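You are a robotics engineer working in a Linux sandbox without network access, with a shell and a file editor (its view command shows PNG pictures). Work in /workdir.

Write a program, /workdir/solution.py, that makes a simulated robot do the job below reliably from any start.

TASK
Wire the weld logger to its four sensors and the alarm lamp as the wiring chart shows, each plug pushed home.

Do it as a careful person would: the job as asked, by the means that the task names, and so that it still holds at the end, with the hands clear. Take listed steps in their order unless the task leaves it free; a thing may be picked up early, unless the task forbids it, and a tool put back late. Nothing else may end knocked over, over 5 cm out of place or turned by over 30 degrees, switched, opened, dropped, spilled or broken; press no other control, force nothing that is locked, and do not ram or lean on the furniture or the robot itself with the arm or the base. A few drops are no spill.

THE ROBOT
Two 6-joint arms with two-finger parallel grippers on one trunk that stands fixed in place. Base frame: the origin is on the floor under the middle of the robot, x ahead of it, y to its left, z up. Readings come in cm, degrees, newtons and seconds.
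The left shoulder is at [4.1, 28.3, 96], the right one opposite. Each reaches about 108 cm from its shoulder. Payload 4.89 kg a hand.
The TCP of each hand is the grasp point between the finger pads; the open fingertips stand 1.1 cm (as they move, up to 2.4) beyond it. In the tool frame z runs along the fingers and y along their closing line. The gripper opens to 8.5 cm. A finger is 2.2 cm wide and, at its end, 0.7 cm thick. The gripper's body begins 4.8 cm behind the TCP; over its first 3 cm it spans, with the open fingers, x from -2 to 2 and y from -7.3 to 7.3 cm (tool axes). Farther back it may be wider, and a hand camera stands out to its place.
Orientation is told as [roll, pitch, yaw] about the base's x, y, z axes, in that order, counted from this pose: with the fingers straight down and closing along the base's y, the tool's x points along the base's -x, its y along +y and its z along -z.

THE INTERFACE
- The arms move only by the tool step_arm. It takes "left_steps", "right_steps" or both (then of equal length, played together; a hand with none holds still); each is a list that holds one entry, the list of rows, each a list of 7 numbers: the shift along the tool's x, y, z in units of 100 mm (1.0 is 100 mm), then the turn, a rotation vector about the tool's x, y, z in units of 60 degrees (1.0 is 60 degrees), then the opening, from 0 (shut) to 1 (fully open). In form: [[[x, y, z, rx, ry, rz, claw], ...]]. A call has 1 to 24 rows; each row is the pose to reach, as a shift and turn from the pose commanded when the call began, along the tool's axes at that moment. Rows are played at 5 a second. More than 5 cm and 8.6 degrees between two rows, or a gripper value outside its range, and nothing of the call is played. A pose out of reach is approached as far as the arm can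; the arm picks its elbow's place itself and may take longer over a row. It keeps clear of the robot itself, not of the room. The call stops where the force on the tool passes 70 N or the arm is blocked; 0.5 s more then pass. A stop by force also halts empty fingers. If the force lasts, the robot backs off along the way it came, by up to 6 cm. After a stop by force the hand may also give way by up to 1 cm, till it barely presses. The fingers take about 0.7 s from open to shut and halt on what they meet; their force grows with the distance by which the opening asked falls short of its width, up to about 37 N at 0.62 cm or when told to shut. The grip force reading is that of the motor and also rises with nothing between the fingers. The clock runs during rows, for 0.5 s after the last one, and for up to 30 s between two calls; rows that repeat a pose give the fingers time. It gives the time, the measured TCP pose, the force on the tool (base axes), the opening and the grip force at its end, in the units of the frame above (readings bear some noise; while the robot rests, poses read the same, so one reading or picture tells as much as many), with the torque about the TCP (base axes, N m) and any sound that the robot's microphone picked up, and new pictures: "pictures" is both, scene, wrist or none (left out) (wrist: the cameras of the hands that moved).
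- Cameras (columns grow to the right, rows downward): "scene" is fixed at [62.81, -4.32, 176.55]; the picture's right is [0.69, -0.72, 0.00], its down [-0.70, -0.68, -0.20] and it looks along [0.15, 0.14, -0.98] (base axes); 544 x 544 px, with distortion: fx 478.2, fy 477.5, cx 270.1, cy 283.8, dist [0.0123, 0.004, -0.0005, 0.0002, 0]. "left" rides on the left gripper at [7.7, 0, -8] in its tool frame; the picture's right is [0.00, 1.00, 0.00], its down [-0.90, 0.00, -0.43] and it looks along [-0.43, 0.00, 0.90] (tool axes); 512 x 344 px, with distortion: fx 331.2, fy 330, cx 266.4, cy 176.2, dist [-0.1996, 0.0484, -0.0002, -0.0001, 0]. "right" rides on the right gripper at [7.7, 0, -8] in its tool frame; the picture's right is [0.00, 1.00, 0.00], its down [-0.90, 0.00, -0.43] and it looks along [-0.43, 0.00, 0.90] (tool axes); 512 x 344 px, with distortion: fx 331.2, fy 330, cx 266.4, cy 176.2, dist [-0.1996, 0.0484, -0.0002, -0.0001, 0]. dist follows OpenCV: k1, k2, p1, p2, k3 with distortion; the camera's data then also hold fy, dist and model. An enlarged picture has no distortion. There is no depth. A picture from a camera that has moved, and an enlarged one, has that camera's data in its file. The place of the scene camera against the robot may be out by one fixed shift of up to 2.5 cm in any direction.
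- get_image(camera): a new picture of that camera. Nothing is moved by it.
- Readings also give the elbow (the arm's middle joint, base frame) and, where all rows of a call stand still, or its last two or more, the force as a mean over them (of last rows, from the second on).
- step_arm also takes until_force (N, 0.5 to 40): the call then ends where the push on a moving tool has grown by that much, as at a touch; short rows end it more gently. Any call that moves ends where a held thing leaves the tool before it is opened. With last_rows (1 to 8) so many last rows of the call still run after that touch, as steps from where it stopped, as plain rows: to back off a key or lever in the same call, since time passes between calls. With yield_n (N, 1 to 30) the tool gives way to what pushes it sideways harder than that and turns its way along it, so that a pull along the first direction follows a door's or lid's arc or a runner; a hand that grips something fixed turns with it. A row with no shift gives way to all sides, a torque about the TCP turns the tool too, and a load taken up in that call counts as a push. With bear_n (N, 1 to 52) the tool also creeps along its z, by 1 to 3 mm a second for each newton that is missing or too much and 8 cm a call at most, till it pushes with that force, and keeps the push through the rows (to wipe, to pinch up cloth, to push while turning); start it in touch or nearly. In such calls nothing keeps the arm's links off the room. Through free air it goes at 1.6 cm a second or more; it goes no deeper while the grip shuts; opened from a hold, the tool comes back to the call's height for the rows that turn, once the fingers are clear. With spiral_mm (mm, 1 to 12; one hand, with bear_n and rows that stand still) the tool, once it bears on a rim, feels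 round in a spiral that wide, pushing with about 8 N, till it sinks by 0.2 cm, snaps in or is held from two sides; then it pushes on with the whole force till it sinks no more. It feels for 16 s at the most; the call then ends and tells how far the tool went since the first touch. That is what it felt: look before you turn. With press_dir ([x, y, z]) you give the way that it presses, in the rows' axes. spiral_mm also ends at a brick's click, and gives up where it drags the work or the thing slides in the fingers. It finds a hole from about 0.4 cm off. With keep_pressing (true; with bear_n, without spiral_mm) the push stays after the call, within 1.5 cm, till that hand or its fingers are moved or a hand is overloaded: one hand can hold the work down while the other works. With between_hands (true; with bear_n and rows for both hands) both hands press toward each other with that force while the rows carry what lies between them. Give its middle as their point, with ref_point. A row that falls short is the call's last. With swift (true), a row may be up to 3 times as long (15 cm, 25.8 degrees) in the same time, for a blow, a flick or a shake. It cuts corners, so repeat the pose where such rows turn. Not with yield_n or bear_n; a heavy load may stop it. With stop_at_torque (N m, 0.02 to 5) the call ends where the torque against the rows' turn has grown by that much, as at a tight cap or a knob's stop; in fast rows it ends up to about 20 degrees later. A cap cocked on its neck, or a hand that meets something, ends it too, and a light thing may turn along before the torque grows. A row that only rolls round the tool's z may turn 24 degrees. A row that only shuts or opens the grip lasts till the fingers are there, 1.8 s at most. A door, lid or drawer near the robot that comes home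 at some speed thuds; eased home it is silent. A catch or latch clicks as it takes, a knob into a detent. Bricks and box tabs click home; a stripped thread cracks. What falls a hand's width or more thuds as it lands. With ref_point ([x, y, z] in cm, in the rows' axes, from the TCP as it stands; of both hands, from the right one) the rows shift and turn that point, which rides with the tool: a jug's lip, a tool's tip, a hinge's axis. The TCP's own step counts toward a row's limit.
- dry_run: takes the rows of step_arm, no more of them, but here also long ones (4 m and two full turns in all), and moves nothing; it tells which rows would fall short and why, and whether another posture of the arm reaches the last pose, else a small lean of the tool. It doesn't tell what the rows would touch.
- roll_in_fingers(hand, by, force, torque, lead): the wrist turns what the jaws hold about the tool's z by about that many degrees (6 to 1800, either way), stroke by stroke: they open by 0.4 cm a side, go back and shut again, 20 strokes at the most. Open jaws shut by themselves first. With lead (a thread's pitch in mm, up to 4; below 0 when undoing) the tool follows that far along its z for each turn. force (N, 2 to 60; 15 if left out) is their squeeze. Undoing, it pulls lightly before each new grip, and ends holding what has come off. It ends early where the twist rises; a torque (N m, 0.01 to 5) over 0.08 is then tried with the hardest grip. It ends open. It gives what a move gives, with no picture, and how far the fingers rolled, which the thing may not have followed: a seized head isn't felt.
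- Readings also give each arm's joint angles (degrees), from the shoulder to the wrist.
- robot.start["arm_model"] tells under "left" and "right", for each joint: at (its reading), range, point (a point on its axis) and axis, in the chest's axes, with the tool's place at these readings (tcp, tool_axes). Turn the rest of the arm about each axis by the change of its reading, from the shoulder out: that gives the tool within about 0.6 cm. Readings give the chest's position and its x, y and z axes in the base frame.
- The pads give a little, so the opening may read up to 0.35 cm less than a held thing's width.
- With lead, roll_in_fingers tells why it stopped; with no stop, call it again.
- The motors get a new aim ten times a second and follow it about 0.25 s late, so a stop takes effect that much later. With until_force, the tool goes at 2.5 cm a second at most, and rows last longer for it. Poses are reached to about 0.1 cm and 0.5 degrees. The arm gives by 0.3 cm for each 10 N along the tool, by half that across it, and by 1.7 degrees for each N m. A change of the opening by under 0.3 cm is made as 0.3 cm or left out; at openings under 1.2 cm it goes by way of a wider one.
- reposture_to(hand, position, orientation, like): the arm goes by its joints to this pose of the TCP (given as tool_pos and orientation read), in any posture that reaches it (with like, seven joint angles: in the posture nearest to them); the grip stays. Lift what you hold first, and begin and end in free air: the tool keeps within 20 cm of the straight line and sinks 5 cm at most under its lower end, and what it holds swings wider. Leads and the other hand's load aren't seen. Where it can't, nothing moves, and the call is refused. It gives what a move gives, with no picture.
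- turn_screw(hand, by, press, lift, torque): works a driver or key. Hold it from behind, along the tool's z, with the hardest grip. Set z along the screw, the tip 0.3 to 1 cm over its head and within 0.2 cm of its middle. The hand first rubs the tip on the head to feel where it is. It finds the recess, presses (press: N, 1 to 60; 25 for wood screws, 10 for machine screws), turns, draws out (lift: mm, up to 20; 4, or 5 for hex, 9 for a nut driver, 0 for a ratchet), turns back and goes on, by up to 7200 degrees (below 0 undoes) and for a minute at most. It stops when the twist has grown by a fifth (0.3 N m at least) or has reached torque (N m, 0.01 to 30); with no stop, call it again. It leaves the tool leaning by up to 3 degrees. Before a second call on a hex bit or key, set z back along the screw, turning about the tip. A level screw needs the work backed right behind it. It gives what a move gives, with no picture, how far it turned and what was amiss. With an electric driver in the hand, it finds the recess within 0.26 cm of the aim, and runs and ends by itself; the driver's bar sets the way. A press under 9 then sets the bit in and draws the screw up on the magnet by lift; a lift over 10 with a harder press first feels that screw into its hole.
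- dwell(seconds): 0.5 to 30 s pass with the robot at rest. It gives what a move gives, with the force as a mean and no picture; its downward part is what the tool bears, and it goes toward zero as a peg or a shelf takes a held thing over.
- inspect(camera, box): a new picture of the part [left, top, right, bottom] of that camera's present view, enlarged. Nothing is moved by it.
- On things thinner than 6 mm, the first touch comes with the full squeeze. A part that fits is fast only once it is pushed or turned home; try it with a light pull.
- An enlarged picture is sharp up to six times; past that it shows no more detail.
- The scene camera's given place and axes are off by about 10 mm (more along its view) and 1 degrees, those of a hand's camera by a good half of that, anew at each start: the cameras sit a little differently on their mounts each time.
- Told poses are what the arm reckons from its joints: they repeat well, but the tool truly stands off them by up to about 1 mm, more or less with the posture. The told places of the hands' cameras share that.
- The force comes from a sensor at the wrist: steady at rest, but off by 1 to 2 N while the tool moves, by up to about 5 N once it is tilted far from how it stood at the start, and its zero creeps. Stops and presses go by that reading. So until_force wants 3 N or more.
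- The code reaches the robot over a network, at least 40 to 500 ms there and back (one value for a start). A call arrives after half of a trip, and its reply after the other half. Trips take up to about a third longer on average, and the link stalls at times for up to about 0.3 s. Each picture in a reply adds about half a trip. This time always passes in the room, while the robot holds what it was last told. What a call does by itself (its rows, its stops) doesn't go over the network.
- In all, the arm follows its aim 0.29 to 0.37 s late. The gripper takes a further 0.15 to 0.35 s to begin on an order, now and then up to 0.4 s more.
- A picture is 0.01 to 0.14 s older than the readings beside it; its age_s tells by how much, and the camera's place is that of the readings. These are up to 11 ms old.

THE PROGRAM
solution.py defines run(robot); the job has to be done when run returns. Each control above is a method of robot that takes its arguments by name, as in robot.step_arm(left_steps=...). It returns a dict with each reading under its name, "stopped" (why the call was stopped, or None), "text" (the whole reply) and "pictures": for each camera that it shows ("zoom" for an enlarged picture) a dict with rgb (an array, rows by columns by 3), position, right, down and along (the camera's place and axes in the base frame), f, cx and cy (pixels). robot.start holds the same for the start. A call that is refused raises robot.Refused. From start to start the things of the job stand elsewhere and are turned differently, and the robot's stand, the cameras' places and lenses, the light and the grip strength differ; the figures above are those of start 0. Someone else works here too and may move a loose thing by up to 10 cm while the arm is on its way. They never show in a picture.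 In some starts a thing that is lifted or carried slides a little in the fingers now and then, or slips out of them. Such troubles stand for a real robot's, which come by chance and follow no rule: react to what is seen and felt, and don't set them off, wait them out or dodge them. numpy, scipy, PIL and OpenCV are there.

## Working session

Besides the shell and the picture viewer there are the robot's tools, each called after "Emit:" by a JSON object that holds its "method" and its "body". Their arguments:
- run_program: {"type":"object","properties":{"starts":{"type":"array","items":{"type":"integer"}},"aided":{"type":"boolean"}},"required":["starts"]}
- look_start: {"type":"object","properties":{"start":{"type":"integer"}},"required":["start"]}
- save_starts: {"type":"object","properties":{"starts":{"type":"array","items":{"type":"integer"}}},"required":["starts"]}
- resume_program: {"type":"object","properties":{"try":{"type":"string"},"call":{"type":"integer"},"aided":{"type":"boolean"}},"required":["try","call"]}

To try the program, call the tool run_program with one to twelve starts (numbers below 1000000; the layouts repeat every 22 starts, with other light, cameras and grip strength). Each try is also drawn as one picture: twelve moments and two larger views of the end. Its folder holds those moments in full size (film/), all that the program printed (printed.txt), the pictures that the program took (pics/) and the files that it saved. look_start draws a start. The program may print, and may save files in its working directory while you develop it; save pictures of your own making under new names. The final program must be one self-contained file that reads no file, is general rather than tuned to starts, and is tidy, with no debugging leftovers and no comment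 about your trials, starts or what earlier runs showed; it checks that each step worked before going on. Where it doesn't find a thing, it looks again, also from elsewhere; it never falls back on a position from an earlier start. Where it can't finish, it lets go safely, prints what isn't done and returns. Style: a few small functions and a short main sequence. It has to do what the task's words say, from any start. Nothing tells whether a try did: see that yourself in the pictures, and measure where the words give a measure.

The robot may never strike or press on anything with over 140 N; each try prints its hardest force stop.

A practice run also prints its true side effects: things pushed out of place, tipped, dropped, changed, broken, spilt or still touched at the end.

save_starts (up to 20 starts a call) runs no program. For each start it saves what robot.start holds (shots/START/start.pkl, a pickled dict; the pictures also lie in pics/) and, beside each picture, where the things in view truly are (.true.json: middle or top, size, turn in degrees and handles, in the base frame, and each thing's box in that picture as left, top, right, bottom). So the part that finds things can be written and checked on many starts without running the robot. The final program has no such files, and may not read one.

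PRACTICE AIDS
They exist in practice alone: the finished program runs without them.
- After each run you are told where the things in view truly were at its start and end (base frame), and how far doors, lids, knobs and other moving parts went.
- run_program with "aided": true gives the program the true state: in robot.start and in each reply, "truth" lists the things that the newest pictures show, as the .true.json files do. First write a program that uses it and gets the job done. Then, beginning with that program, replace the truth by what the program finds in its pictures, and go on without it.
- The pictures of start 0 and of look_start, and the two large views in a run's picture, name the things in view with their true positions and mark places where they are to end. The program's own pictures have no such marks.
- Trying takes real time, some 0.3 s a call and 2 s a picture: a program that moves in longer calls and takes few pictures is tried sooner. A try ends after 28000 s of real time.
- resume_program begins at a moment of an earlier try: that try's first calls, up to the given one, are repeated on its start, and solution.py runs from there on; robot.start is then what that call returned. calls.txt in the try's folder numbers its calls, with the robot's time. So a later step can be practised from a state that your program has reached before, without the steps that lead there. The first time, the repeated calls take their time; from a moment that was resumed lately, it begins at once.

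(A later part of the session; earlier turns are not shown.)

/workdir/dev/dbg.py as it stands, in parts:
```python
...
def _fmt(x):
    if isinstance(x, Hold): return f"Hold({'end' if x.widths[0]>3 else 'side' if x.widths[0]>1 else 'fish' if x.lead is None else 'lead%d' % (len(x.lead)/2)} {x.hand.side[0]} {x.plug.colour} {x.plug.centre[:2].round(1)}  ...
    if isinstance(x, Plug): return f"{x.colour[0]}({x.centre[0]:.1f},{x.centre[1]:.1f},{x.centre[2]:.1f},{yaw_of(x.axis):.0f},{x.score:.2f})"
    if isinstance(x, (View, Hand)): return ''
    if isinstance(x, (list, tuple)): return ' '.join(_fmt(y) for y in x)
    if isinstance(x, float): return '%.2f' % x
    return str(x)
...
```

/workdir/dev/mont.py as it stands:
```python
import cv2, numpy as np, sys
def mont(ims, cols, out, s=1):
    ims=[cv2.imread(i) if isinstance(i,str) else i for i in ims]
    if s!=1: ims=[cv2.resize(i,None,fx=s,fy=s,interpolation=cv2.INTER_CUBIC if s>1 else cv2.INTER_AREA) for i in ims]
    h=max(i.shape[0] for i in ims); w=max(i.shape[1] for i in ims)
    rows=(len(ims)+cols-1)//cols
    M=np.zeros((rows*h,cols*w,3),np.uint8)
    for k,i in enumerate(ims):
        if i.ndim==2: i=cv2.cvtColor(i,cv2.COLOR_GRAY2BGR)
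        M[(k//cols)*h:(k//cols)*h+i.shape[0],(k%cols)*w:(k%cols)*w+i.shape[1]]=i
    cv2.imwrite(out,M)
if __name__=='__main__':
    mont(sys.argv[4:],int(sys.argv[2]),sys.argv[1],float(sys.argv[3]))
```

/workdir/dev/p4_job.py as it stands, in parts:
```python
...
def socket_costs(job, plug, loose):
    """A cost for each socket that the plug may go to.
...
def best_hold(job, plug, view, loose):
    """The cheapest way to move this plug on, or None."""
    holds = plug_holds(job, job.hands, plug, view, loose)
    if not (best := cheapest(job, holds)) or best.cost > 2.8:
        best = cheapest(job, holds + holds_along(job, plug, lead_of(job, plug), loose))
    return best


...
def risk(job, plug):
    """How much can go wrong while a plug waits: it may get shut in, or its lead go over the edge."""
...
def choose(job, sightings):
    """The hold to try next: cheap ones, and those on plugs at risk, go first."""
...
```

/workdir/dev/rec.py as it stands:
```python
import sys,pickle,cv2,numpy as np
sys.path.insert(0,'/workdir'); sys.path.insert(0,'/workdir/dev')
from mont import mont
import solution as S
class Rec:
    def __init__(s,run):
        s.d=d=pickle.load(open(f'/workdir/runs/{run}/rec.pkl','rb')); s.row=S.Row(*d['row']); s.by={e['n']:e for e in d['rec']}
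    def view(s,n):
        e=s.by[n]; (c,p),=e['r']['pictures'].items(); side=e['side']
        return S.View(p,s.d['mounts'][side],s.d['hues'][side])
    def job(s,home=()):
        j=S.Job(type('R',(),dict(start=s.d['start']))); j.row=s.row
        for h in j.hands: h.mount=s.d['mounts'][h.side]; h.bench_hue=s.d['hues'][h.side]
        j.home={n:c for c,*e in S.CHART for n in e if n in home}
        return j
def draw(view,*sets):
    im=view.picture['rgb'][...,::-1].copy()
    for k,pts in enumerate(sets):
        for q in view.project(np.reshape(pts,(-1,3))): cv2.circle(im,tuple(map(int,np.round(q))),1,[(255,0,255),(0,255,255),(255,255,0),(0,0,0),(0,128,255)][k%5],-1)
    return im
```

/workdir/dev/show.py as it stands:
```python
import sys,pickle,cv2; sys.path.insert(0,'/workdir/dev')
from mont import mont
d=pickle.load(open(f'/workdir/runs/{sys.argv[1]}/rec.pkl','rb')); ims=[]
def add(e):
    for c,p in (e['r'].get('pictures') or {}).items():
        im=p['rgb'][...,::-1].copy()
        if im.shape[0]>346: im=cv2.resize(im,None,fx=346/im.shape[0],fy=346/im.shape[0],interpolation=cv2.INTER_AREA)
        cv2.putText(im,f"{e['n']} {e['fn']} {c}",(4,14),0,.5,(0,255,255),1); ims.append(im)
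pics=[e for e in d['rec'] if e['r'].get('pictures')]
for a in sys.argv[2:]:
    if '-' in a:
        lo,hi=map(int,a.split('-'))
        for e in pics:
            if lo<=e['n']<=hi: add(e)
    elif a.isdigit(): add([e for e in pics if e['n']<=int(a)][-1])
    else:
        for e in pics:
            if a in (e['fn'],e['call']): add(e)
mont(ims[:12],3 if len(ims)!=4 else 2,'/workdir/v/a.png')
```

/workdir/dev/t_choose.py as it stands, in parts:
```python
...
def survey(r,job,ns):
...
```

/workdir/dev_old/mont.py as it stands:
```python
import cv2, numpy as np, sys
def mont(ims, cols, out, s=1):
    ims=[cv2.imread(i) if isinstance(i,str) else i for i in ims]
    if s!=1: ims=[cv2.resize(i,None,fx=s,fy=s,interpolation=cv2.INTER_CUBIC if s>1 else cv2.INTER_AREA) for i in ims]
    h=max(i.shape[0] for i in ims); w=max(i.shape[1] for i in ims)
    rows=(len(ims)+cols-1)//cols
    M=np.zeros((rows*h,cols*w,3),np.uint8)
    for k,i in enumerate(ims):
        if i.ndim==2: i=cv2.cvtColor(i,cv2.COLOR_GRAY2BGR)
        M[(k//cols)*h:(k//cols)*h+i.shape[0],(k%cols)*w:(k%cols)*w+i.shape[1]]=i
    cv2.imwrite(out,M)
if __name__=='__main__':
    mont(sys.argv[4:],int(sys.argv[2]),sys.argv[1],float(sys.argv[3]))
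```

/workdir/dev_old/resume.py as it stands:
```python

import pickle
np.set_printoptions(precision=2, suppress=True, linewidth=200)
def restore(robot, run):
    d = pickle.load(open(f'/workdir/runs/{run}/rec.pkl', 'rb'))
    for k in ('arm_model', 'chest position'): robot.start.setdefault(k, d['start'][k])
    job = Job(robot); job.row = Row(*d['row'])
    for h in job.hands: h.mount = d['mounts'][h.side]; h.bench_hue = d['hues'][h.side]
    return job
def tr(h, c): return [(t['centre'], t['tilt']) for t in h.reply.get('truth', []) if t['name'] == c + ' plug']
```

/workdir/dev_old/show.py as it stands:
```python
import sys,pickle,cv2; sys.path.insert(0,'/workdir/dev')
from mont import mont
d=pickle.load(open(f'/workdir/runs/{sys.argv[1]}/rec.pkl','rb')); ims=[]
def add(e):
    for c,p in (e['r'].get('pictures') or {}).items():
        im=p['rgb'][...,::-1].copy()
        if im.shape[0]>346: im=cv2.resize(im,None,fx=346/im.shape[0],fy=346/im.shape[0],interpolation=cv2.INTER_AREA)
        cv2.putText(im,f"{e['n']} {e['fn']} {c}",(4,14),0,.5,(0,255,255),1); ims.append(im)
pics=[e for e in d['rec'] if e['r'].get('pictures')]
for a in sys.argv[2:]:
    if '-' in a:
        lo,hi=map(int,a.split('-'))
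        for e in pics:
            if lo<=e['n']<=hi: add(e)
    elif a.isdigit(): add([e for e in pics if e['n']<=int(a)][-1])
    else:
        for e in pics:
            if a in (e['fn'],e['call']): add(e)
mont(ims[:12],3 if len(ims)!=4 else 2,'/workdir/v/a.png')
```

```bash
cd /workdir; python3 dev/sum.py 020_start50 -f; python3 dev/sum.py 020_start77 020_start84 020_start86 020_start60 020_start63
```

```text
===== 020_start50

[26] g84,13 g80,10 r71,-2 r75,-1 b68,8 b64,6 w76,-13 w80,-14 y68,-17 y64,-15
28 side r y64,-15 >WIRE c0.1 snap
[41] g84,13 g80,10 r71,-2 r75,-1 b64,6 b68,8 w76,-13 w80,-14 y71,-11
43 lead9 l g84,13 c4.3 sc0.59 to [-9.13 13.11
[54] g78,13 g83,30 r71,-2 r75,-2 b64,6 b68,8 w76,-13 w80,-14 y71,-11
56 side l g83,30 s-1.2 >A c0.1 snap
[69] g83,12 r71,-2 r75,-2 b64,7 b63,5 w76,-13 w80,-14 y71,-11
71 end l b63,5 c3.9 [76 take thud] [77 take thud, thud] MISS[6.45, 0.0, 6.47, 6.47]
[83] g83,12 r71,-2 r75,-2 w76,-13 w80,-14 y71,-11
85 side l g83,12 >GAS  c0.0 snap
[101] r71,-2 r75,-2 w76,-13 w80,-14 y71,-11
103 side r w80,-14 >ALAR c0.3 snap
[119] r75,-2 r71,-2 w77,-17 y72,-12
121 side l r75,-2 >CURR c0.0 snap
[137] r72,3 w77,-17 y72,-11
139 side l r72,3 >B c0.0 snap
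[155] w77,-17 y72,-11
157 side r w77,-17 >C c0.0 snap
[173] y78,-9
175 side r y78,-9 >E c0.0 snap
[191] 
[200] 
213 SEATS 0.20/0.02/.52 0.20/0.03/.46 0.21/0.07/.54 0.21/0.03/.52 0.18/0.04/.63 0.18/0.06/.53 0.20/0.05/.48 0.19/0.05/.51 OUT: 
[219] 
[228] 
241 SEATS 0.21/0.02/.52 0.22/0.02/.46 0.21/0.06/.55 0.21/0.00/.52 0.19/0.01/.63 0.20/0.03/.52 0.23/0.03/.48 0.20/0.04/.50 OUT: 
[247] 
[256] 
269 SEATS 0.19/0.01/.52 0.26/0.02/.46 0.26/0.04/.55 0.22/0.03/.52 0.19/0.03/.63 0.21/0.05/.53 0.23/0.05/.49 0.20/0.06/.51 OUT: 
[275] 
[284] 
297 SEATS 0.22/0.03/.51 0.20/0.02/.46 0.19/0.06/.55 0.18/0.01/.52 0.15/0.02/.63 0.16/0.04/.52 0.22/0.04/.49 0.19/0.06/.51 OUT: 
===== 020_start77

28 side l r70,7 >CURR c0.0 snap
43 side l b68,-3 >VOLT c0.0 snap
58 side r w85,-22 >ALAR c0.1 snap
74 side r r64,5 >B c0.0 snap
89 side r y72,-30 >WIRE c0.0 snap
104 side l g78,-11 >GAS  c0.1 snap
119 side r y79,-23 >E c0.0 snap
134 side r w80,-28 >C c0.0 snap
149 end r g82,-12 c4.0 to [-3.94 0.5
162 side r g78,-11 s-1.2 >A c2.1 fit(0.2,-0.1,r-4,.54) snap
178 side r b79,1 >D c1.0 MISS[2.72, 2.72, 2.72, 2.72]
189 side r b79,1 s-0.1 >D c3.8 snap
214 SEATS 0.21/0.01/.61 0.22/0.01/.62 0.20/-0.00/.56 0.24/0.04/.64 0.16/0.01/.66 0.11/-0.01/.75 0.15/0.07/.66 0.17/0.05/.62 0.21/0.03/.58 0.20/0.03/.65 OUT:  C [220 press_again F] pressed
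237 SEATS 0.21/0.02/.63 0.22/0.01/.62 0.20/-0.01/.55 0.23/0.06/.65 0.18/0.02/.66 0.17/0.07/.78 0.18/0.09/.67 0.22/0.06/.63 0.23/0.03/.58 0.22/0.02/.66 OUT: 
===== 020_start84

28 end r w85,-20 c4.9 [32 take LOST] MISS[6.4, 0.0, 6.4, 6.4]
39 end r w85,-21 c6.9 [43 take LOST] MISS[6.4, 0.0, 6.4, 6.4]
50 side r w81,-20 ln-7. >ALAR c1.2 snap
65 side r y63,-14 >E c0.0 snap
80 lead14 r w85,-22 c6.2 to [-12.01 -16.3
93 side l r72,-1 >CURR c0.0 snap
108 side l g81,6 ln13. >GAS  c1.7 snap
123 side r y76,-6 >WIRE c0.0 snap
138 side r w79,-38 >C c0.4 snap
153 side l g77,6 >A c0.1 snap
168 side l b73,7 >VOLT c0.1 snap
183 side l r68,3 >B c0.0 fit(0.2,0.2,r5,.74) snap
199 side r b70,9 s-0.1 >D c3.7 sc0.51 snap
224 SEATS 0.20/-0.01/.60 0.19/0.01/.60 0.20/0.02/.52 0.19/0.03/.63 0.20/0.19/.55 0.24/0.02/.66 0.24/0.03/.62 0.26/0.02/.60 0.25/0.06/.51 0.22/0.03/.54 OUT:  B [230 press_again F] pressed
247 SEATS 0.18/-0.00/.59 0.19/0.03/.60 0.21/0.04/.52 0.21/0.05/.64 0.22/-0.03/.56 0.22/-0.00/.67 0.23/0.03/.62 0.25/0.02/.60 0.25/0.05/.52 0.22/0.03/.54 OUT: 
===== 020_start86

28 side l r65,-0 >CURR c0.0 snap
43 end l g82,10 c3.9 to [-5.92 -3.69
56 side r w81,-8 ln-7. >ALAR c1.1 snap
71 side r y66,-13 >WIRE c0.0 snap
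86 side r y70,-13 >E c0.1 snap
101 side l r68,5 s-0.1 >B c0.2 snap
116 side l b72,10 >VOLT c1.6 sc0.50 [121 carry F]
130 lead2 r w72,-20 c3.3 to [-3.79 -2.99
143 side r w68,-22 >C c0.0 snap
158 side l b68,11 >VOLT c0.4 snap
173 lead19 l g80,9 c6.1 sc0.29 to [-17.39 3.33 [178 carry F]
186 side l b72,10 >D c4.0 snap
204 side l g79,11 >GAS  c1.1 snap
219 side l g72,4 >A c0.1 snap
244 SEATS 0.15/-0.00/.57 0.19/-0.00/.56 0.15/-0.01/.49 0.21/0.01/.60 0.09/0.15/.58 0.18/0.01/.65 0.19/0.03/.59 0.21/0.04/.59 0.26/0.04/.53 0.24/0.01/.57 OUT:  B [250 press_again F] pressed
267 SEATS 0.15/0.02/.57 0.20/0.03/.55 0.14/-0.03/.49 0.21/0.02/.59 0.17/-0.00/.58 0.17/0.01/.67 0.18/0.01/.60 0.19/0.02/.58 0.24/0.02/.53 0.21/0.00/.56 OUT: 
===== 020_start60

28 side r y62,-13 >WIRE c0.0 snap
43 side l b66,3 >VOLT c0.2 snap
58 end l g82,3 c3.9 to [-6.63 6.1
71 end l w81,-11 c3.8 to [-8.16 -0.2
84 end l r77,-3 c4.0 sc0.57 to [-4.86 -0.2
97 side l r78,-2 >CURR c0.0 snap
112 side r w77,-11 >ALAR c0.0 snap
127 side r y68,-14 >E c0.0 snap
142 side r w71,-21 >C c0.1 [147 carry LOST]
154 end l g79,8 c3.9 to [-6.15 5.4
167 side r r73,-5 >B c0.0 snap
183 side r b73,4 >D c0.1 [188 carry LOST]
196 side r w71,-21 s-0.1 >C c2.2 snap
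211 end l g74,12 c4.2 to [ 3.59 -2.3
225 side r b73,3 >D c2.1 snap
240 side l g77,9 ln-7. s0.2 >GAS  c1.2 snap
255 side l g68,6 s-1.2 >A c4.4 [260 carry F]
269 lead20 l g69,5 c7.3 sc0.49 to [-3. 8.9
282 side l g72,13 s-0.1 >A c0.5 snap
307 SEATS 0.18/-0.01/.56 0.11/-0.21/.45 0.16/0.09/.50 0.16/0.02/.59 0.23/0.04/.57 0.20/-0.00/.64 0.16/0.08/.62 0.23/0.04/.58 0.23/0.03/.50 0.21/0.05/.56 OUT:  VOLTAGE [313 press_again F] pressed
330 SEATS 0.19/-0.01/.56 0.18/0.01/.57 0.17/0.09/.51 0.20/0.01/.59 0.20/0.01/.57 0.18/-0.03/.63 0.14/0.06/.64 0.21/0.03/.59 0.21/0.02/.50 0.18/0.04/.56 OUT: 
===== 020_start63

28 end l g84,16 c3.8 to [-9.13 1.2
41 end r w83,-20 c3.9 to [-7.82 -1.6
54 side r y64,-17 >WIRE c0.0 snap
69 side l r79,1 >CURR c0.0 snap
84 side l r73,6 >B c0.1 snap
99 end r w79,-21 c4.6 to [-3.97 6.8 [104 carry F]
112 side l g79,15 ln7. s0.2 >GAS  c1.9 snap
127 side r y67,-5 >E c0.0 snap
142 side l b66,0 >VOLT c0.5 snap
157 side l g71,9 s-1.2 >A c0.3 snap
173 side r b67,5 >D c0.3 snap
188 end r w78,-21 c5.4 to [-6.27 -3.7
202 end l w72,-24 c3.9 to [-3.35 -2.3
216 side r w69,-27 >ALAR c0.0 snap
231 side r w71,-18 s-0.1 >C c0.3 snap
256 SEATS 0.27/0.01/.52 0.26/-0.02/.51 0.20/0.03/.45 0.22/0.02/.55 0.20/0.00/.62 0.18/-0.02/.65 0.20/0.02/.64 0.21/0.00/.60 0.21/0.15/.50 0.24/-0.01/.57 OUT:  WIRE SPEED [262 press_again F] pressed
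279 SEATS 0.22/0.01/.51 0.21/-0.00/.51 0.20/0.05/.46 0.21/0.04/.54 0.23/0.01/.61 0.22/-0.00/.67 0.23/0.03/.62 0.24/0.01/.60 0.24/0.03/.52 0.22/-0.03/.58 OUT: 
```

View /workdir/runs/020_start50/film.png

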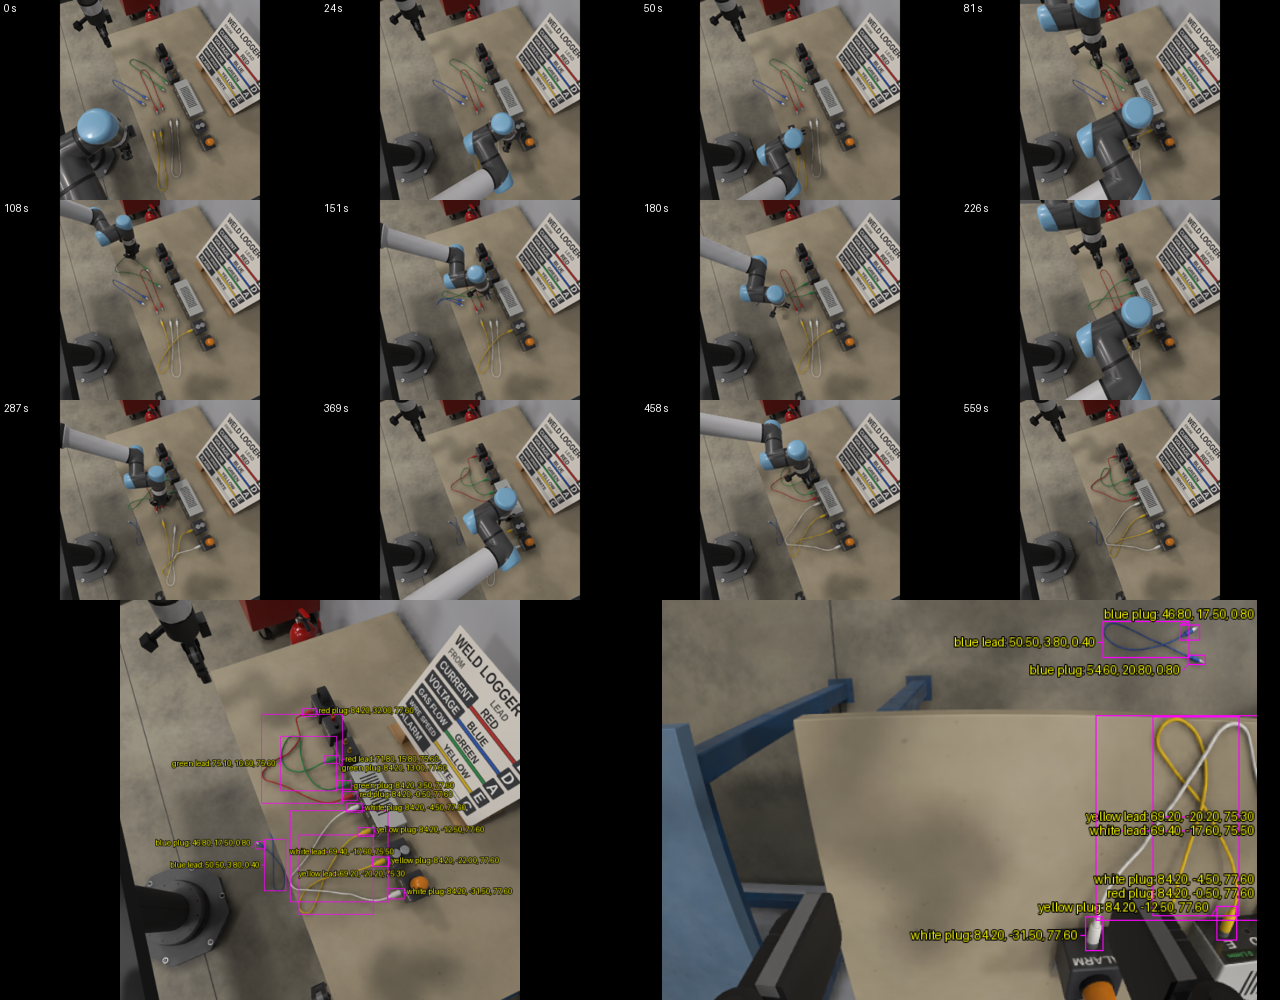

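```bash
cd /workdir; python3 dev/show.py 020_start50 23-83; sed -n 1,40p runs/020_start50/log.txt | cut -c1-260
```

```text
[23 t32] find_row: True cpu4
[85.93 -4.46 -0.05] [array([-0.47, -0.19, -0.21,  0.68,  0.5 , -0.34]), array([-0.08, -0.23,  0.18, -0.53, -0.14, -0.57])]
[26 t38] survey: g(83.9,13.4,74.8,-71,0.58)  g(79.7,9.7,74.8,-64,0.49)  r(71.0,-2.2,74.8,-90,0.50)  r(75.0,-1.4,74.8,-92,0.45)  b(67.7,8.3,74.8,-54,0.70)  b(64.2,5.7,74.8,-52,0.69)  w(75.8,-13.2,74.8,74,0.72)  w(79.5,-14.3,74.8,68,0.70)  y(68.2,-16.6,74.8,74,0
[26 t38] choose: Hold(side r yellow [ 64.3 -15.4] sc0.54 ang[83. 12.  0.] w2.7 s-0.7 z76.55 -> WIRE SPEED c0.1)
[28 t45] look_at_plug: Hold(side r yellow [ 64.3 -15.4] sc0.70 ang[83. 12.  0.] w2.7 s-0.7 z76.55 -> WIRE SPEED c0.1)
[32 t56] take: Hold(side r yellow [ 64.3 -15.4] sc0.70 ang[83. 12.  0.] w2.7 s-0.7 z76.59 -> WIRE SPEED c0.1)
[33 t68] carry: True
   outline tip [-0.12  0.12  0.05] rise -0.5 sc 0.68
   [36] plug_in step_arm stop=row 18 (right hand): the force on the tool changed by as much as ['heard: snap'] p=[83.58, -22.01, 79.46] f=[-0.9, -0.1, 0.0] w=1.48
[36 t74] plug_in: True
[41 t81] survey: g(83.9,13.4,74.8,-70,0.59)  g(79.7,9.8,74.8,-63,0.48)  r(71.0,-2.3,74.8,-90,0.48)  r(75.0,-1.4,74.8,-92,0.46)  b(64.2,5.8,74.8,-53,0.69)  b(67.6,8.3,74.8,-54,0.69)  w(75.8,-13.2,74.8,75,0.72)  w(79.5,-14.4,74.8,69,0.71)  y(71.2,-11.1,74.8,86,0
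[41 t81] choose: Hold(lead9 l green [83.9 13.4] sc0.59 ang[-65.   0.   0.] w2.0 s-11.8 z76.32 -> None c5.1)
[43 t87] look_at_lead: Hold(lead9 l green [83.9 13.4] sc0.59 ang[-65.   0.   0.] w2.0 s-11.3 z76.32 -> None c4.3)
[47 t98] take: Hold(lead9 l green [83.9 13.4] sc0.59 ang[-65.   0.   0.] w2.0 s-11.3 z76.36 -> None c4.3)
[47 t98] free_spot: [-9.13 13.11  0.  ]
[48 t108] carry: True
   [49] lay_down step_arm stop=row 6 (left hand): the force on the tool changed by as much as w [] p=[70.84, 37.1, 76.5] f=[-0.6, 0.1, 0.2] w=0.31
[51 t115] lay_down: None
[54 t118] survey: g(77.9,13.3,74.8,-56,0.57)  g(83.4,29.7,74.8,-25,0.51)  r(71.0,-2.1,74.8,-90,0.48)  r(75.0,-1.7,74.8,-92,0.46)  b(64.2,5.7,74.8,-53,0.70)  b(67.6,8.3,74.8,-54,0.69)  w(75.8,-13.1,74.8,74,0.70)  w(79.5,-14.3,74.8,68,0.69)  y(71.2,-11.2,74.8,87
[54 t118] choose: Hold(side l green [83.4 29.7] sc0.51 ang[-25.  12.   0.] w3.1 s-1.2 z76.51 -> A c1.6)
[56 t123] look_at_plug: Hold(side l green [83.3 29.7] sc0.74 ang[-26.  12.   0.] w3.1 s-1.2 z76.51 -> A c0.1)
[60 t134] take: Hold(side l green [83.3 29.7] sc0.74 ang[-26.  12.   0.] w3.1 s-1.2 z76.57 -> A c0.1)
[61 t151] carry: True
   outline tip [ 0.06  0.09 -0.1 ] rise -0.5 sc 0.65
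   [64] plug_in step_arm stop=row 18 (left hand): the force on the tool changed by as much as  ['heard: snap'] p=[83.08, 3.48, 79.4] f=[-1.6, 0.9, 2.6] w=1.48
[64 t157] plug_in: True
[69 t164] survey: g(83.0,12.0,74.8,8,0.51)  r(71.0,-2.1,74.8,-91,0.48)  r(75.0,-1.5,74.8,-93,0.45)  b(64.5,7.4,74.8,-32,0.69)  b(63.1,5.1,74.8,-46,0.68)  w(75.8,-13.1,74.8,74,0.71)  w(79.5,-14.4,74.8,68,0.69)  y(71.2,-11.2,74.8,86,0.50) 
[69 t164] choose: Hold(end l blue [63.1  5.1] sc0.68 ang[44.  8.  7.] w6.4 s0.9 z76.94 -> None c3.9)
[71 t170] look_at_plug: Hold(end l blue [63.1  5. ] sc0.86 ang[43.  8.  7.] w6.4 s0.9 z76.94 -> None c3.9)
   [75] take step_arm stop=row 2 (left hand): the force on the tool passed its limit at 70  [] p=[63.59, 4.04, 77.7] f=[-1.1, 0.0, 3.3] w=0.0
   [76] take step_arm stop= ['heard: thud'] p=[63.6, 4.03, 77.71] f=[0.0, -0.1, 1.1] w=6.47
   [77] take step_arm stop= ['heard: thud, thud'] p=[62.19, 2.73, 91.5] f=[-0.1, 0.0, 0.0] w=6.47
[77 t185] take: None
   width [6.45, 0.0, 6.47, 6.47] z [76.98, 77.7, 77.71, 91.5]
[83 t191] survey: g(83.3,11.9,74.8,10,0.51)  r(71.1,-2.3,74.8,-92,0.57)  r(75.0,-1.7,74.8,-92,0.56)  w(75.8,-13.2,74.8,74,0.71)  w(79.5,-14.4,74.8,68,0.70)  y(71.2,-11.1,74.8,86,0.50) 
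[83 t191] choose: Hold(side l green [83.3 11.9] sc0.51 ang[10. 12.  0.] w3.1 s-0.7 z76.51 -> GAS FLOW c0.0)
[85 t195] look_at_plug: Hold(side l green [83.2 11.9] sc0.63 ang[11. 12.  0.] w3.1 s-0.7 z76.51 -> GAS FLOW c0.0)
[89 t206] take: Hold(side l green [83.2 11.9] sc0.63 ang[11. 12.  0.] w3.1 s-0.7 z76.56 -> GAS FLOW c0.0)
[90 t213] carry: True
   outline tip [-0.08  0.07  0.01] rise -1.8 sc 0.66
```

View /workdir/v/a.png

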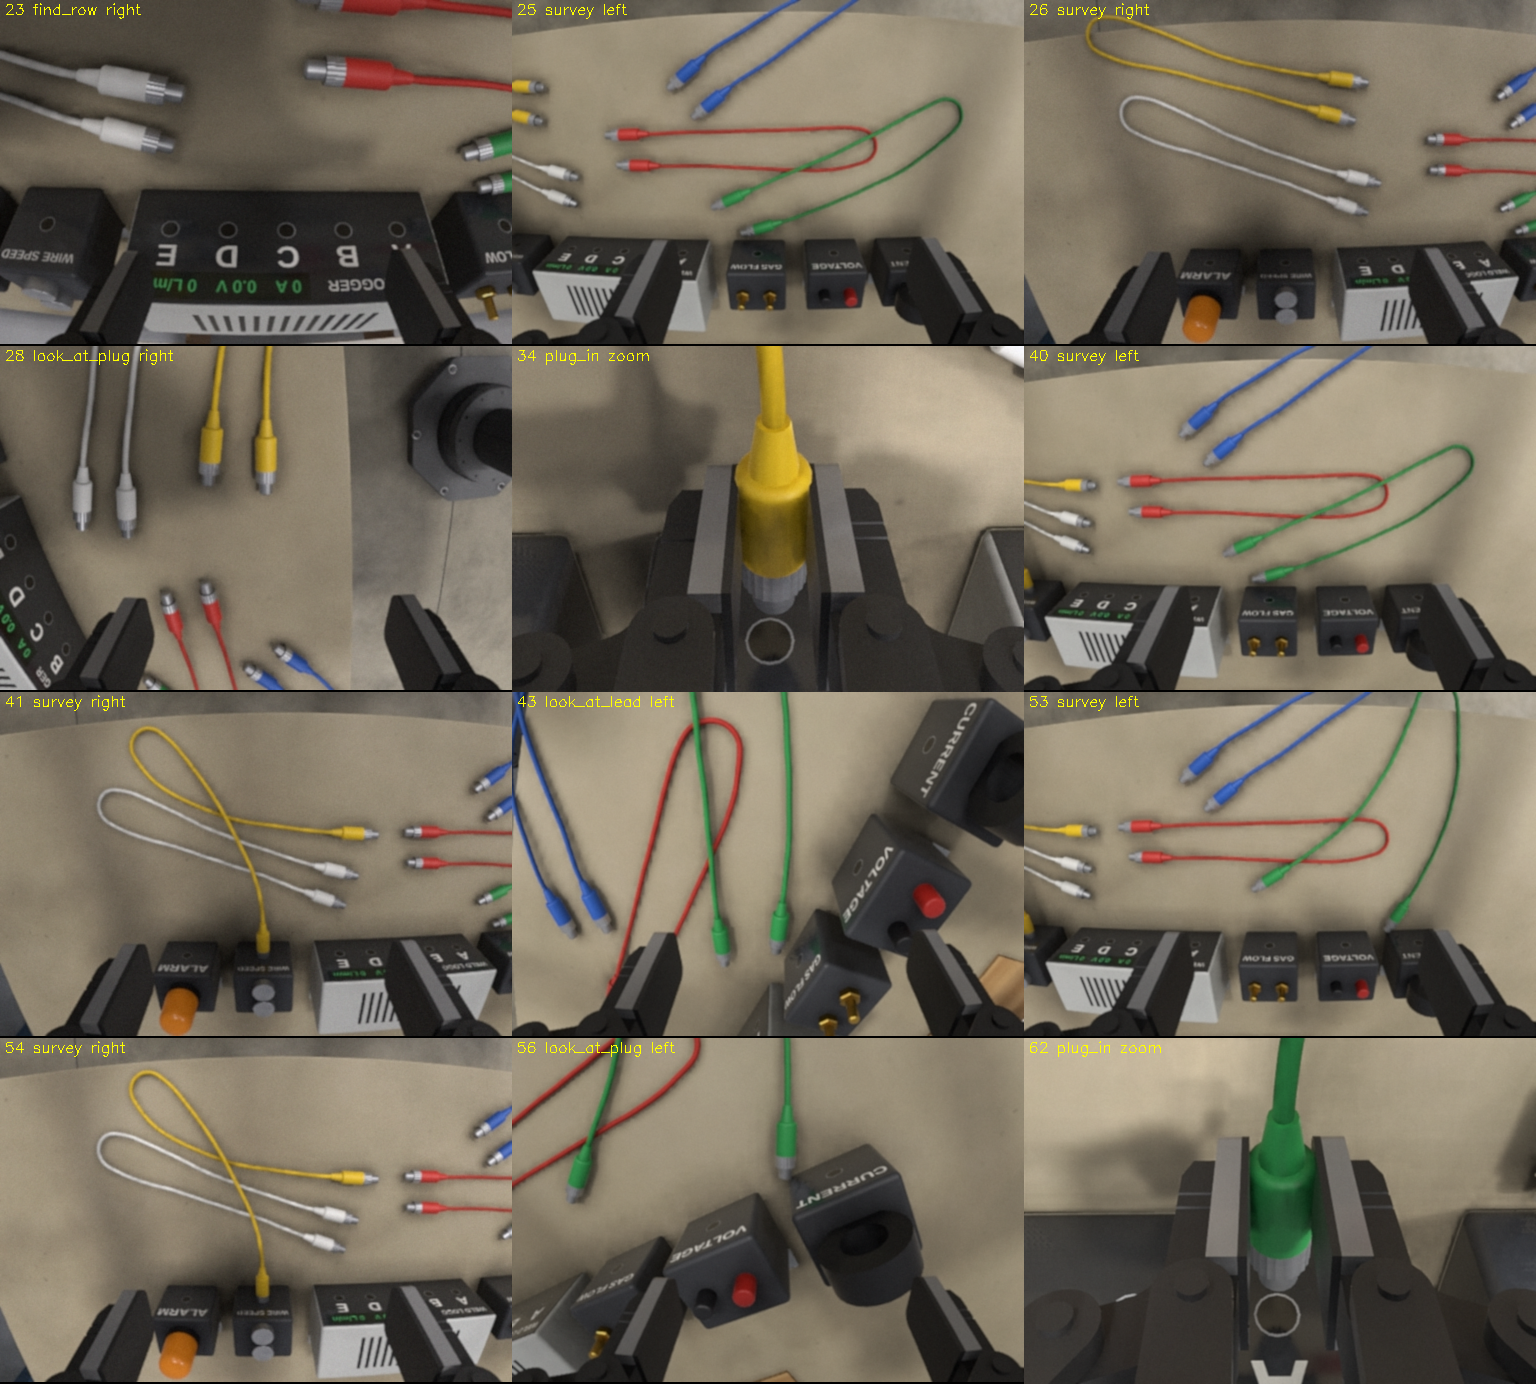

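```bash
cd /workdir; cat dev/t_choose.py; cat dev/t_drag.py; cat dev/resume.py; python3 dev/show.py 020_start50 68 69 71 82
```

```text
from rec import *
import time
def survey(r,job,ns):
    job.views=[r.view(n) for n in ns]; shown={}
    for v in job.views:
        for p in S.loose_plugs(job,v):
            p=p._replace(score=p.score-abs((p.centre-v.origin)@job.row.left)/300); shown[p.score]=p,v
    out=[]
    for c,_,_ in S.CHART:
        out+=S.distinct(p for p,_ in shown.values() if p.colour==c)[:len(job.open_sockets(c))]
    return [shown[p.score] for p in out]
if __name__=='__main__':
  ims=[]
  allh=set(S.SOCKETS)
  for run,ns,home in (('014_start33',(25,26),()),('014_start33',(151,152),allh-{'B','D','CURRENT','VOLTAGE'}),('014_start40',(25,26),()),('014_start40',(124,125),('C','A','CURRENT','VOLTAGE','WIRE SPEED')),('014_start40',(178,179),allh-{'ALARM','GAS FLOW'}),('015_start4',(15,16),('CURRENT','WIRE SPEED'))):
    r=Rec(run); ns=[n for n in range(ns[0]-3,ns[1]+1) if r.by[n]['r'].get('pictures') and r.by[n]['fn']=='survey'][-2:]
    job=r.job(home); s=survey(r,job,ns); loose=[p for p,_ in s]; print(run,ns); t=time.time()
    holds=[S.best_hold(job,p,v,loose) for p,v in s]+[S.hold_on_lost(job,n,loose) for n,c in job.home.items() if len(job.open_sockets(c))==1 and (len(home)>4 or c=='yellow') and c in('white','green','yellow')]
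    for h in filter(None,holds):
        if h.cost>2.5 or S.risk(job,h.plug)>4: print('  ',S._fmt(h),'risk %.1f'%S.risk(job,h.plug), S.free_spot(job,h) if not h.target else '')
    print('  =>',S._fmt(S.choose(job,s)),round(time.time()-t,1))
    ims+=[draw(v,*[np.vstack([h.lead,h.lead[-1]+np.linspace(0,1,8)[:,None]*S.free_spot(job,h)]) for h in holds if h and h.lead is not None]) for v in job.views if 'start40' in run and home]
  mont(ims,2,'/workdir/v/a.png')
import sys,re,glob,numpy as np,os
SOCK={"CURRENT": 36.5, "VOLTAGE": 27.0, "GAS FLOW": 17.5, "A": 8.0, "B": 4.0, "C": 0.0,"D": -4.0, "E": -8.0, "WIRE SPEED": -17.5, "ALARM": -27.0}
rows=[]
for f in sorted(sum((glob.glob(f'/workdir/runs/{p}*/log.txt') for p in sys.argv[1:]),[])):
    L=open(f).read().splitlines()
    if 'find_row' not in L[0]: continue
    x0,y0=map(float,re.findall(r'-?[\d.]+',L[1])[:2]); seen=set(); cur=None; hold=None; pend=None
    for l in L:
        if 'survey:' in l:
            cur=[(c,x0-float(x),float(y)-y0,int(a),float(s)) for c,x,y,a,s in re.findall(r'(\w)\(([-\d.]+),([-\d.]+),[\d.]+,([-\d]+),([\d.]+)\)',l)]
            if pend:
                c,p1,p2,t=pend; q=[p for p in cur if p[0]==c and p[4]>.3]; pend=None
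                sg=1 if c in 'rgb' else -1
                rows.append((sg*(SOCK[t]-p1[2]),f"{f.split('/')[3][:3]+f.split('/')[3][9:]:7} {c} b{p1[1]:3.0f} >{t[:4]:4} back{sg*(SOCK[t]-p1[2]):4.0f} | mate b{p2[1]:3.0f} -> "+(f"b{q[0][1]:3.0f} db{q[0][1]-p2[1]:4.0f} dback{sg*(q[0][2]-p2[2]):4.0f}" if q else 'lost')))
        m=re.search(r'take: Hold\(side \w (\w)\w+ \[\s*(\S+)\s+([^\s\]]+).* -> (.*) c',l)
        if m: hold=m
        if 'plug_in: True' in l and hold[1] not in seen:
            seen.add(hold[1]); own=sorted((p for p in cur if p[0]==hold[1]),key=lambda p:np.hypot(p[1]-x0+float(hold[2]),p[2]-float(hold[3])+y0))
            if len(own)==2: pend=(hold[1],own[0],own[1],hold[4])
for _,r in sorted(rows): print(r)

def restore(robot, run, home=()):
    d = pickle.load(open(f'/workdir/runs/{run}/rec.pkl', 'rb'))
    for k in ('arm_model', 'chest position', 'pictures'): robot.start[k] = d['start'][k]
    job = Job(robot); job.row = Row(*d['row'])
    for h in job.hands:
        h.mount = d['mounts'][h.side]; h.bench_hue = d['hues'][h.side]
        h.first_pose = Hand(type('R', (), dict(start=d['start'])), h.side).first_pose
    job.home = {n: c for c, *e in CHART for n in e if n in home}
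    return job
```

View /workdir/v/a.png

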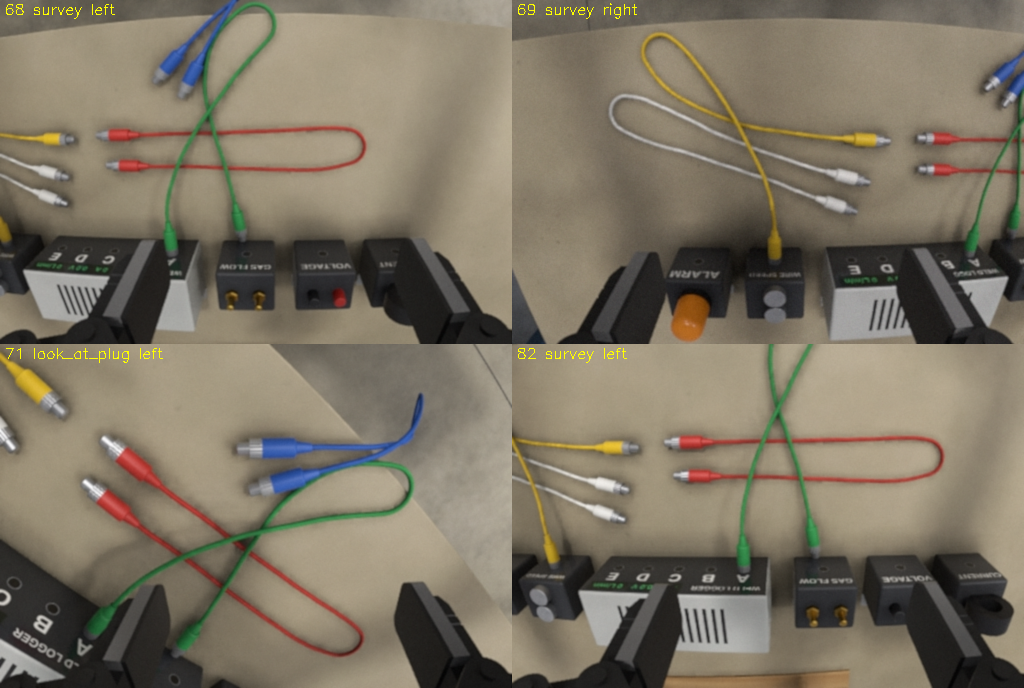

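```bash
cd /workdir/dev; cat > t_rank.py <<'E'
from t_choose import *
run=sys.argv[1]; r=Rec(run)
for a in sys.argv[2:]:
    n,home=a.split(':'); n=int(n); home=[h for h in S.SOCKETS if h in home.split(',') or (len(h)>1 and h[:2] in home.split(','))]
    ns=[]
    while r.by[n]['fn']=='survey':
        if r.by[n]['r'].get('pictures'): ns.insert(0,n)
        n-=1
    job=r.job(home); s=survey(r,job,ns); loose=[p for p,_ in s]; print(run,ns,home)
    for p,v in s:
        h=S.best_hold(job,p,v,loose)
        if h:
            sc=S.socket_costs(job,p,loose); ho=min(sc.values()) if h.target else 0
            print('  ',S._fmt(h),'risk %.1f'%S.risk(job,h.plug),{k[:2]:round(v,1) for k,v in sc.items()},'U %.1f'%(h.cost+ho-S.risk(job,h.plug)))
    print('  =>',S._fmt(S.choose(job,s)))
E
python3 t_rank.py 020_start50 26: 41:WI 54:WI 69:WI,A
```

```text
020_start50 [25, 26] []
   Hold(lead9 l green [83.9 13.4] sc0.58 ang[-65.   0.   0.] w2.0 s-11.8 z76.32 -> None c5.2) risk 8.6 {'GA': np.float64(11.5), 'A': np.float64(11.1)} U -3.4
   Hold(side l green [79.7  9.7] sc0.49 ang[-64.  12.   0.] w3.1 s-1.2 z76.51 -> A c0.2) risk 5.0 {'GA': np.float64(10.6), 'A': np.float64(10.1)} U 5.3
   Hold(side l red [71.  -2.2] sc0.50 ang[-90.  12.   0.] w3.1 s-0.7 z76.51 -> CURRENT c0.0) risk 1.0 {'CU': np.float64(0.0), 'B': np.float64(2.8)} U -1.0
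   Hold(side l red [75.  -1.4] sc0.45 ang[-92.  12.   0.] w3.1 s-0.7 z76.51 -> CURRENT c0.1) risk 1.8 {'CU': np.float64(0.0), 'B': np.float64(3.0)} U -1.7
   Hold(side l blue [67.7  8.3] sc0.70 ang[-54.  12.   0.] w3.1 s-1.8 z76.51 -> VOLTAGE c2.7) risk 7.6 {'VO': np.float64(2.4), 'D': np.float64(10.4)} U -2.5
   Hold(side l blue [64.2  5.7] sc0.69 ang[-52.  12.   0.] w3.1 s-1.8 z76.51 -> VOLTAGE c2.9) risk 8.4 {'VO': np.float64(2.4), 'D': np.float64(10.4)} U -3.0
   Hold(side r white [ 75.8 -13.2] sc0.72 ang[74. 12.  0.] w2.7 s-1.8 z76.55 -> ALARM c2.5) risk 2.0 {'AL': np.float64(0.0), 'C': np.float64(6.3)} U 0.5
   Hold(side r white [ 79.5 -14.3] sc0.70 ang[68. 12.  0.] w2.7 s-1.8 z76.55 -> ALARM c1.8) risk 4.7 {'AL': np.float64(0.0), 'C': np.float64(6.5)} U -2.9
   Hold(side r yellow [ 68.2 -16.6] sc0.55 ang[74. 12.  0.] w3.1 s-1.2 z76.51 -> WIRE SPEED c0.1) risk 7.5 {'WI': np.float64(4.4), 'E': np.float64(7.9)} U -2.9
   Hold(side r yellow [ 64.3 -15.4] sc0.54 ang[83. 12.  0.] w2.7 s-0.7 z76.55 -> WIRE SPEED c0.1) risk 8.3 {'WI': np.float64(4.4), 'E': np.float64(7.7)} U -3.8
  => Hold(side r yellow [ 64.3 -15.4] sc0.54 ang[83. 12.  0.] w2.7 s-0.7 z76.55 -> WIRE SPEED c0.1)
020_start50 [40, 41] ['WIRE SPEED']
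   Hold(lead9 l green [83.9 13.4] sc0.59 ang[-65.   0.   0.] w2.0 s-11.8 z76.32 -> None c5.1) risk 8.6 {'GA': np.float64(11.5), 'A': np.float64(11.0)} U -3.5
   Hold(side l green [79.7  9.8] sc0.48 ang[-63.  12.   0.] w3.1 s-0.7 z76.51 -> A c0.1) risk 4.9 {'GA': np.float64(10.6), 'A': np.float64(10.0)} U 5.2
   Hold(side l red [71.  -2.3] sc0.48 ang[-90.  12.   0.] w3.1 s-0.7 z76.51 -> CURRENT c0.0) risk 1.0 {'CU': np.float64(0.0), 'B': np.float64(2.7)} U -1.0
   Hold(side l red [75.  -1.4] sc0.46 ang[-92.  12.   0.] w3.1 s-0.7 z76.51 -> CURRENT c0.1) risk 1.8 {'CU': np.float64(0.0), 'B': np.float64(3.0)} U -1.7
   Hold(side l blue [64.2  5.8] sc0.69 ang[-53.  12.   0.] w3.1 s-1.8 z76.51 -> VOLTAGE c2.9) risk 8.4 {'VO': np.float64(2.5), 'D': np.float64(10.6)} U -3.0
   Hold(side l blue [67.6  8.3] sc0.69 ang[-54.  12.   0.] w3.1 s-1.8 z76.51 -> VOLTAGE c2.5) risk 7.6 {'VO': np.float64(2.5), 'D': np.float64(10.6)} U -2.6
   Hold(side r white [ 75.8 -13.2] sc0.72 ang[75. 12.  0.] w2.7 s-1.8 z76.55 -> ALARM c2.2) risk 2.0 {'AL': np.float64(0.0), 'C': np.float64(6.4)} U 0.2
   Hold(side r white [ 79.5 -14.4] sc0.71 ang[69. 12.  0.] w2.7 s-1.2 z76.55 -> ALARM c1.7) risk 4.7 {'AL': np.float64(0.0), 'C': np.float64(6.7)} U -2.9
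   Hold(side r yellow [ 71.2 -11.1] sc0.49 ang[86. 12.  0.] w3.1 s-0.7 z76.51 -> E c0.1) risk 1.1 {'E': np.float64(5.7)} U 4.8
  => Hold(lead9 l green [83.9 13.4] sc0.59 ang[-65.   0.   0.] w2.0 s-11.8 z76.32 -> None c5.1)
020_start50 [53, 54] ['WIRE SPEED']
   Hold(side l green [77.9 13.3] sc0.57 ang[-56.  12.   0.] w2.7 s-0.7 z76.55 -> GAS FLOW c0.4) risk 9.2 {'GA': np.float64(3.9), 'A': np.float64(5.2)} U -4.9
   Hold(side l green [83.4 29.7] sc0.51 ang[-25.  12.   0.] w3.1 s-1.2 z76.51 -> A c1.6) risk 15.3 {'GA': np.float64(5.7), 'A': np.float64(5.7)} U -7.9
   Hold(side l red [71.  -2.1] sc0.48 ang[-90.  12.   0.] w3.1 s-0.7 z76.51 -> B c0.0) risk 1.0 {'CU': np.float64(5.2), 'B': np.float64(1.8)} U 0.8
   Hold(side l red [75.  -1.7] sc0.46 ang[-92.  12.   0.] w3.1 s-0.7 z76.51 -> B c0.8) risk 1.8 {'CU': np.float64(5.2), 'B': np.float64(1.9)} U 0.9
   Hold(side l blue [64.2  5.7] sc0.70 ang[-52.  12.   0.] w3.1 s-1.8 z76.51 -> VOLTAGE c2.9) risk 8.4 {'VO': np.float64(6.1), 'D': np.float64(10.6)} U 0.7
   Hold(side l blue [67.6  8.3] sc0.69 ang[-54.  12.   0.] w3.1 s-1.8 z76.51 -> VOLTAGE c2.6) risk 7.6 {'VO': np.float64(6.1), 'D': np.float64(10.6)} U 1.1
   Hold(side r white [ 75.8 -13.1] sc0.70 ang[74. 12.  0.] w2.7 s-1.2 z76.55 -> ALARM c1.8) risk 2.0 {'AL': np.float64(0.0), 'C': np.float64(6.4)} U -0.2
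   Hold(side r white [ 79.5 -14.3] sc0.69 ang[68. 12.  0.] w2.7 s-1.8 z76.55 -> ALARM c1.7) risk 4.6 {'AL': np.float64(0.0), 'C': np.float64(6.7)} U -2.9
   Hold(side r yellow [ 71.2 -11.2] sc0.50 ang[87. 12.  0.] w3.1 s-0.7 z76.51 -> E c0.0) risk 1.1 {'E': np.float64(5.8)} U 4.7
  => Hold(side l green [83.4 29.7] sc0.51 ang[-25.  12.   0.] w3.1 s-1.2 z76.51 -> A c1.6)
020_start50 [68, 69] ['A', 'WIRE SPEED']
   Hold(side l green [83. 12.] sc0.51 ang[ 8. 12.  0.] w3.1 s-0.7 z76.51 -> GAS FLOW c0.0) risk 8.4 {'GA': np.float64(5.2)} U -3.2
   Hold(side l red [71.  -2.1] sc0.48 ang[-91.  12.   0.] w3.1 s-0.7 z76.51 -> CURRENT c0.0) risk 1.0 {'CU': np.float64(0.0), 'B': np.float64(1.8)} U -1.0
   Hold(side l red [75.  -1.5] sc0.45 ang[-93.  12.   0.] w3.1 s-0.7 z76.51 -> CURRENT c0.0) risk 1.8 {'CU': np.float64(0.0), 'B': np.float64(2.0)} U -1.8
   Hold(end l blue [64.5  7.4] sc0.69 ang[58.  8.  7.] w6.4 s0.9 z76.94 -> None c4.0) risk 8.3 {'VO': np.float64(0.5), 'D': np.float64(10.2)} U -4.3
   Hold(end l blue [63.1  5.1] sc0.68 ang[44.  8.  7.] w6.4 s0.9 z76.94 -> None c3.9) risk 8.8 {'VO': np.float64(0.5), 'D': np.float64(10.5)} U -4.8
   Hold(side r white [ 75.8 -13.1] sc0.71 ang[74. 12.  0.] w2.7 s-1.8 z76.55 -> ALARM c1.8) risk 3.7 {'AL': np.float64(0.0), 'C': np.float64(6.4)} U -1.8
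   Hold(side r white [ 79.5 -14.4] sc0.69 ang[68. 12.  0.] w2.7 s-1.8 z76.55 -> ALARM c1.6) risk 6.3 {'AL': np.float64(0.0), 'C': np.float64(6.7)} U -4.7
   Hold(side r yellow [ 71.2 -11.2] sc0.50 ang[86. 12.  0.] w3.1 s-0.7 z76.51 -> E c0.0) risk 1.1 {'E': np.float64(5.7)} U 4.7
  => Hold(end l blue [63.1  5.1] sc0.68 ang[44.  8.  7.] w6.4 s0.9 z76.94 -> None c3.9)
```

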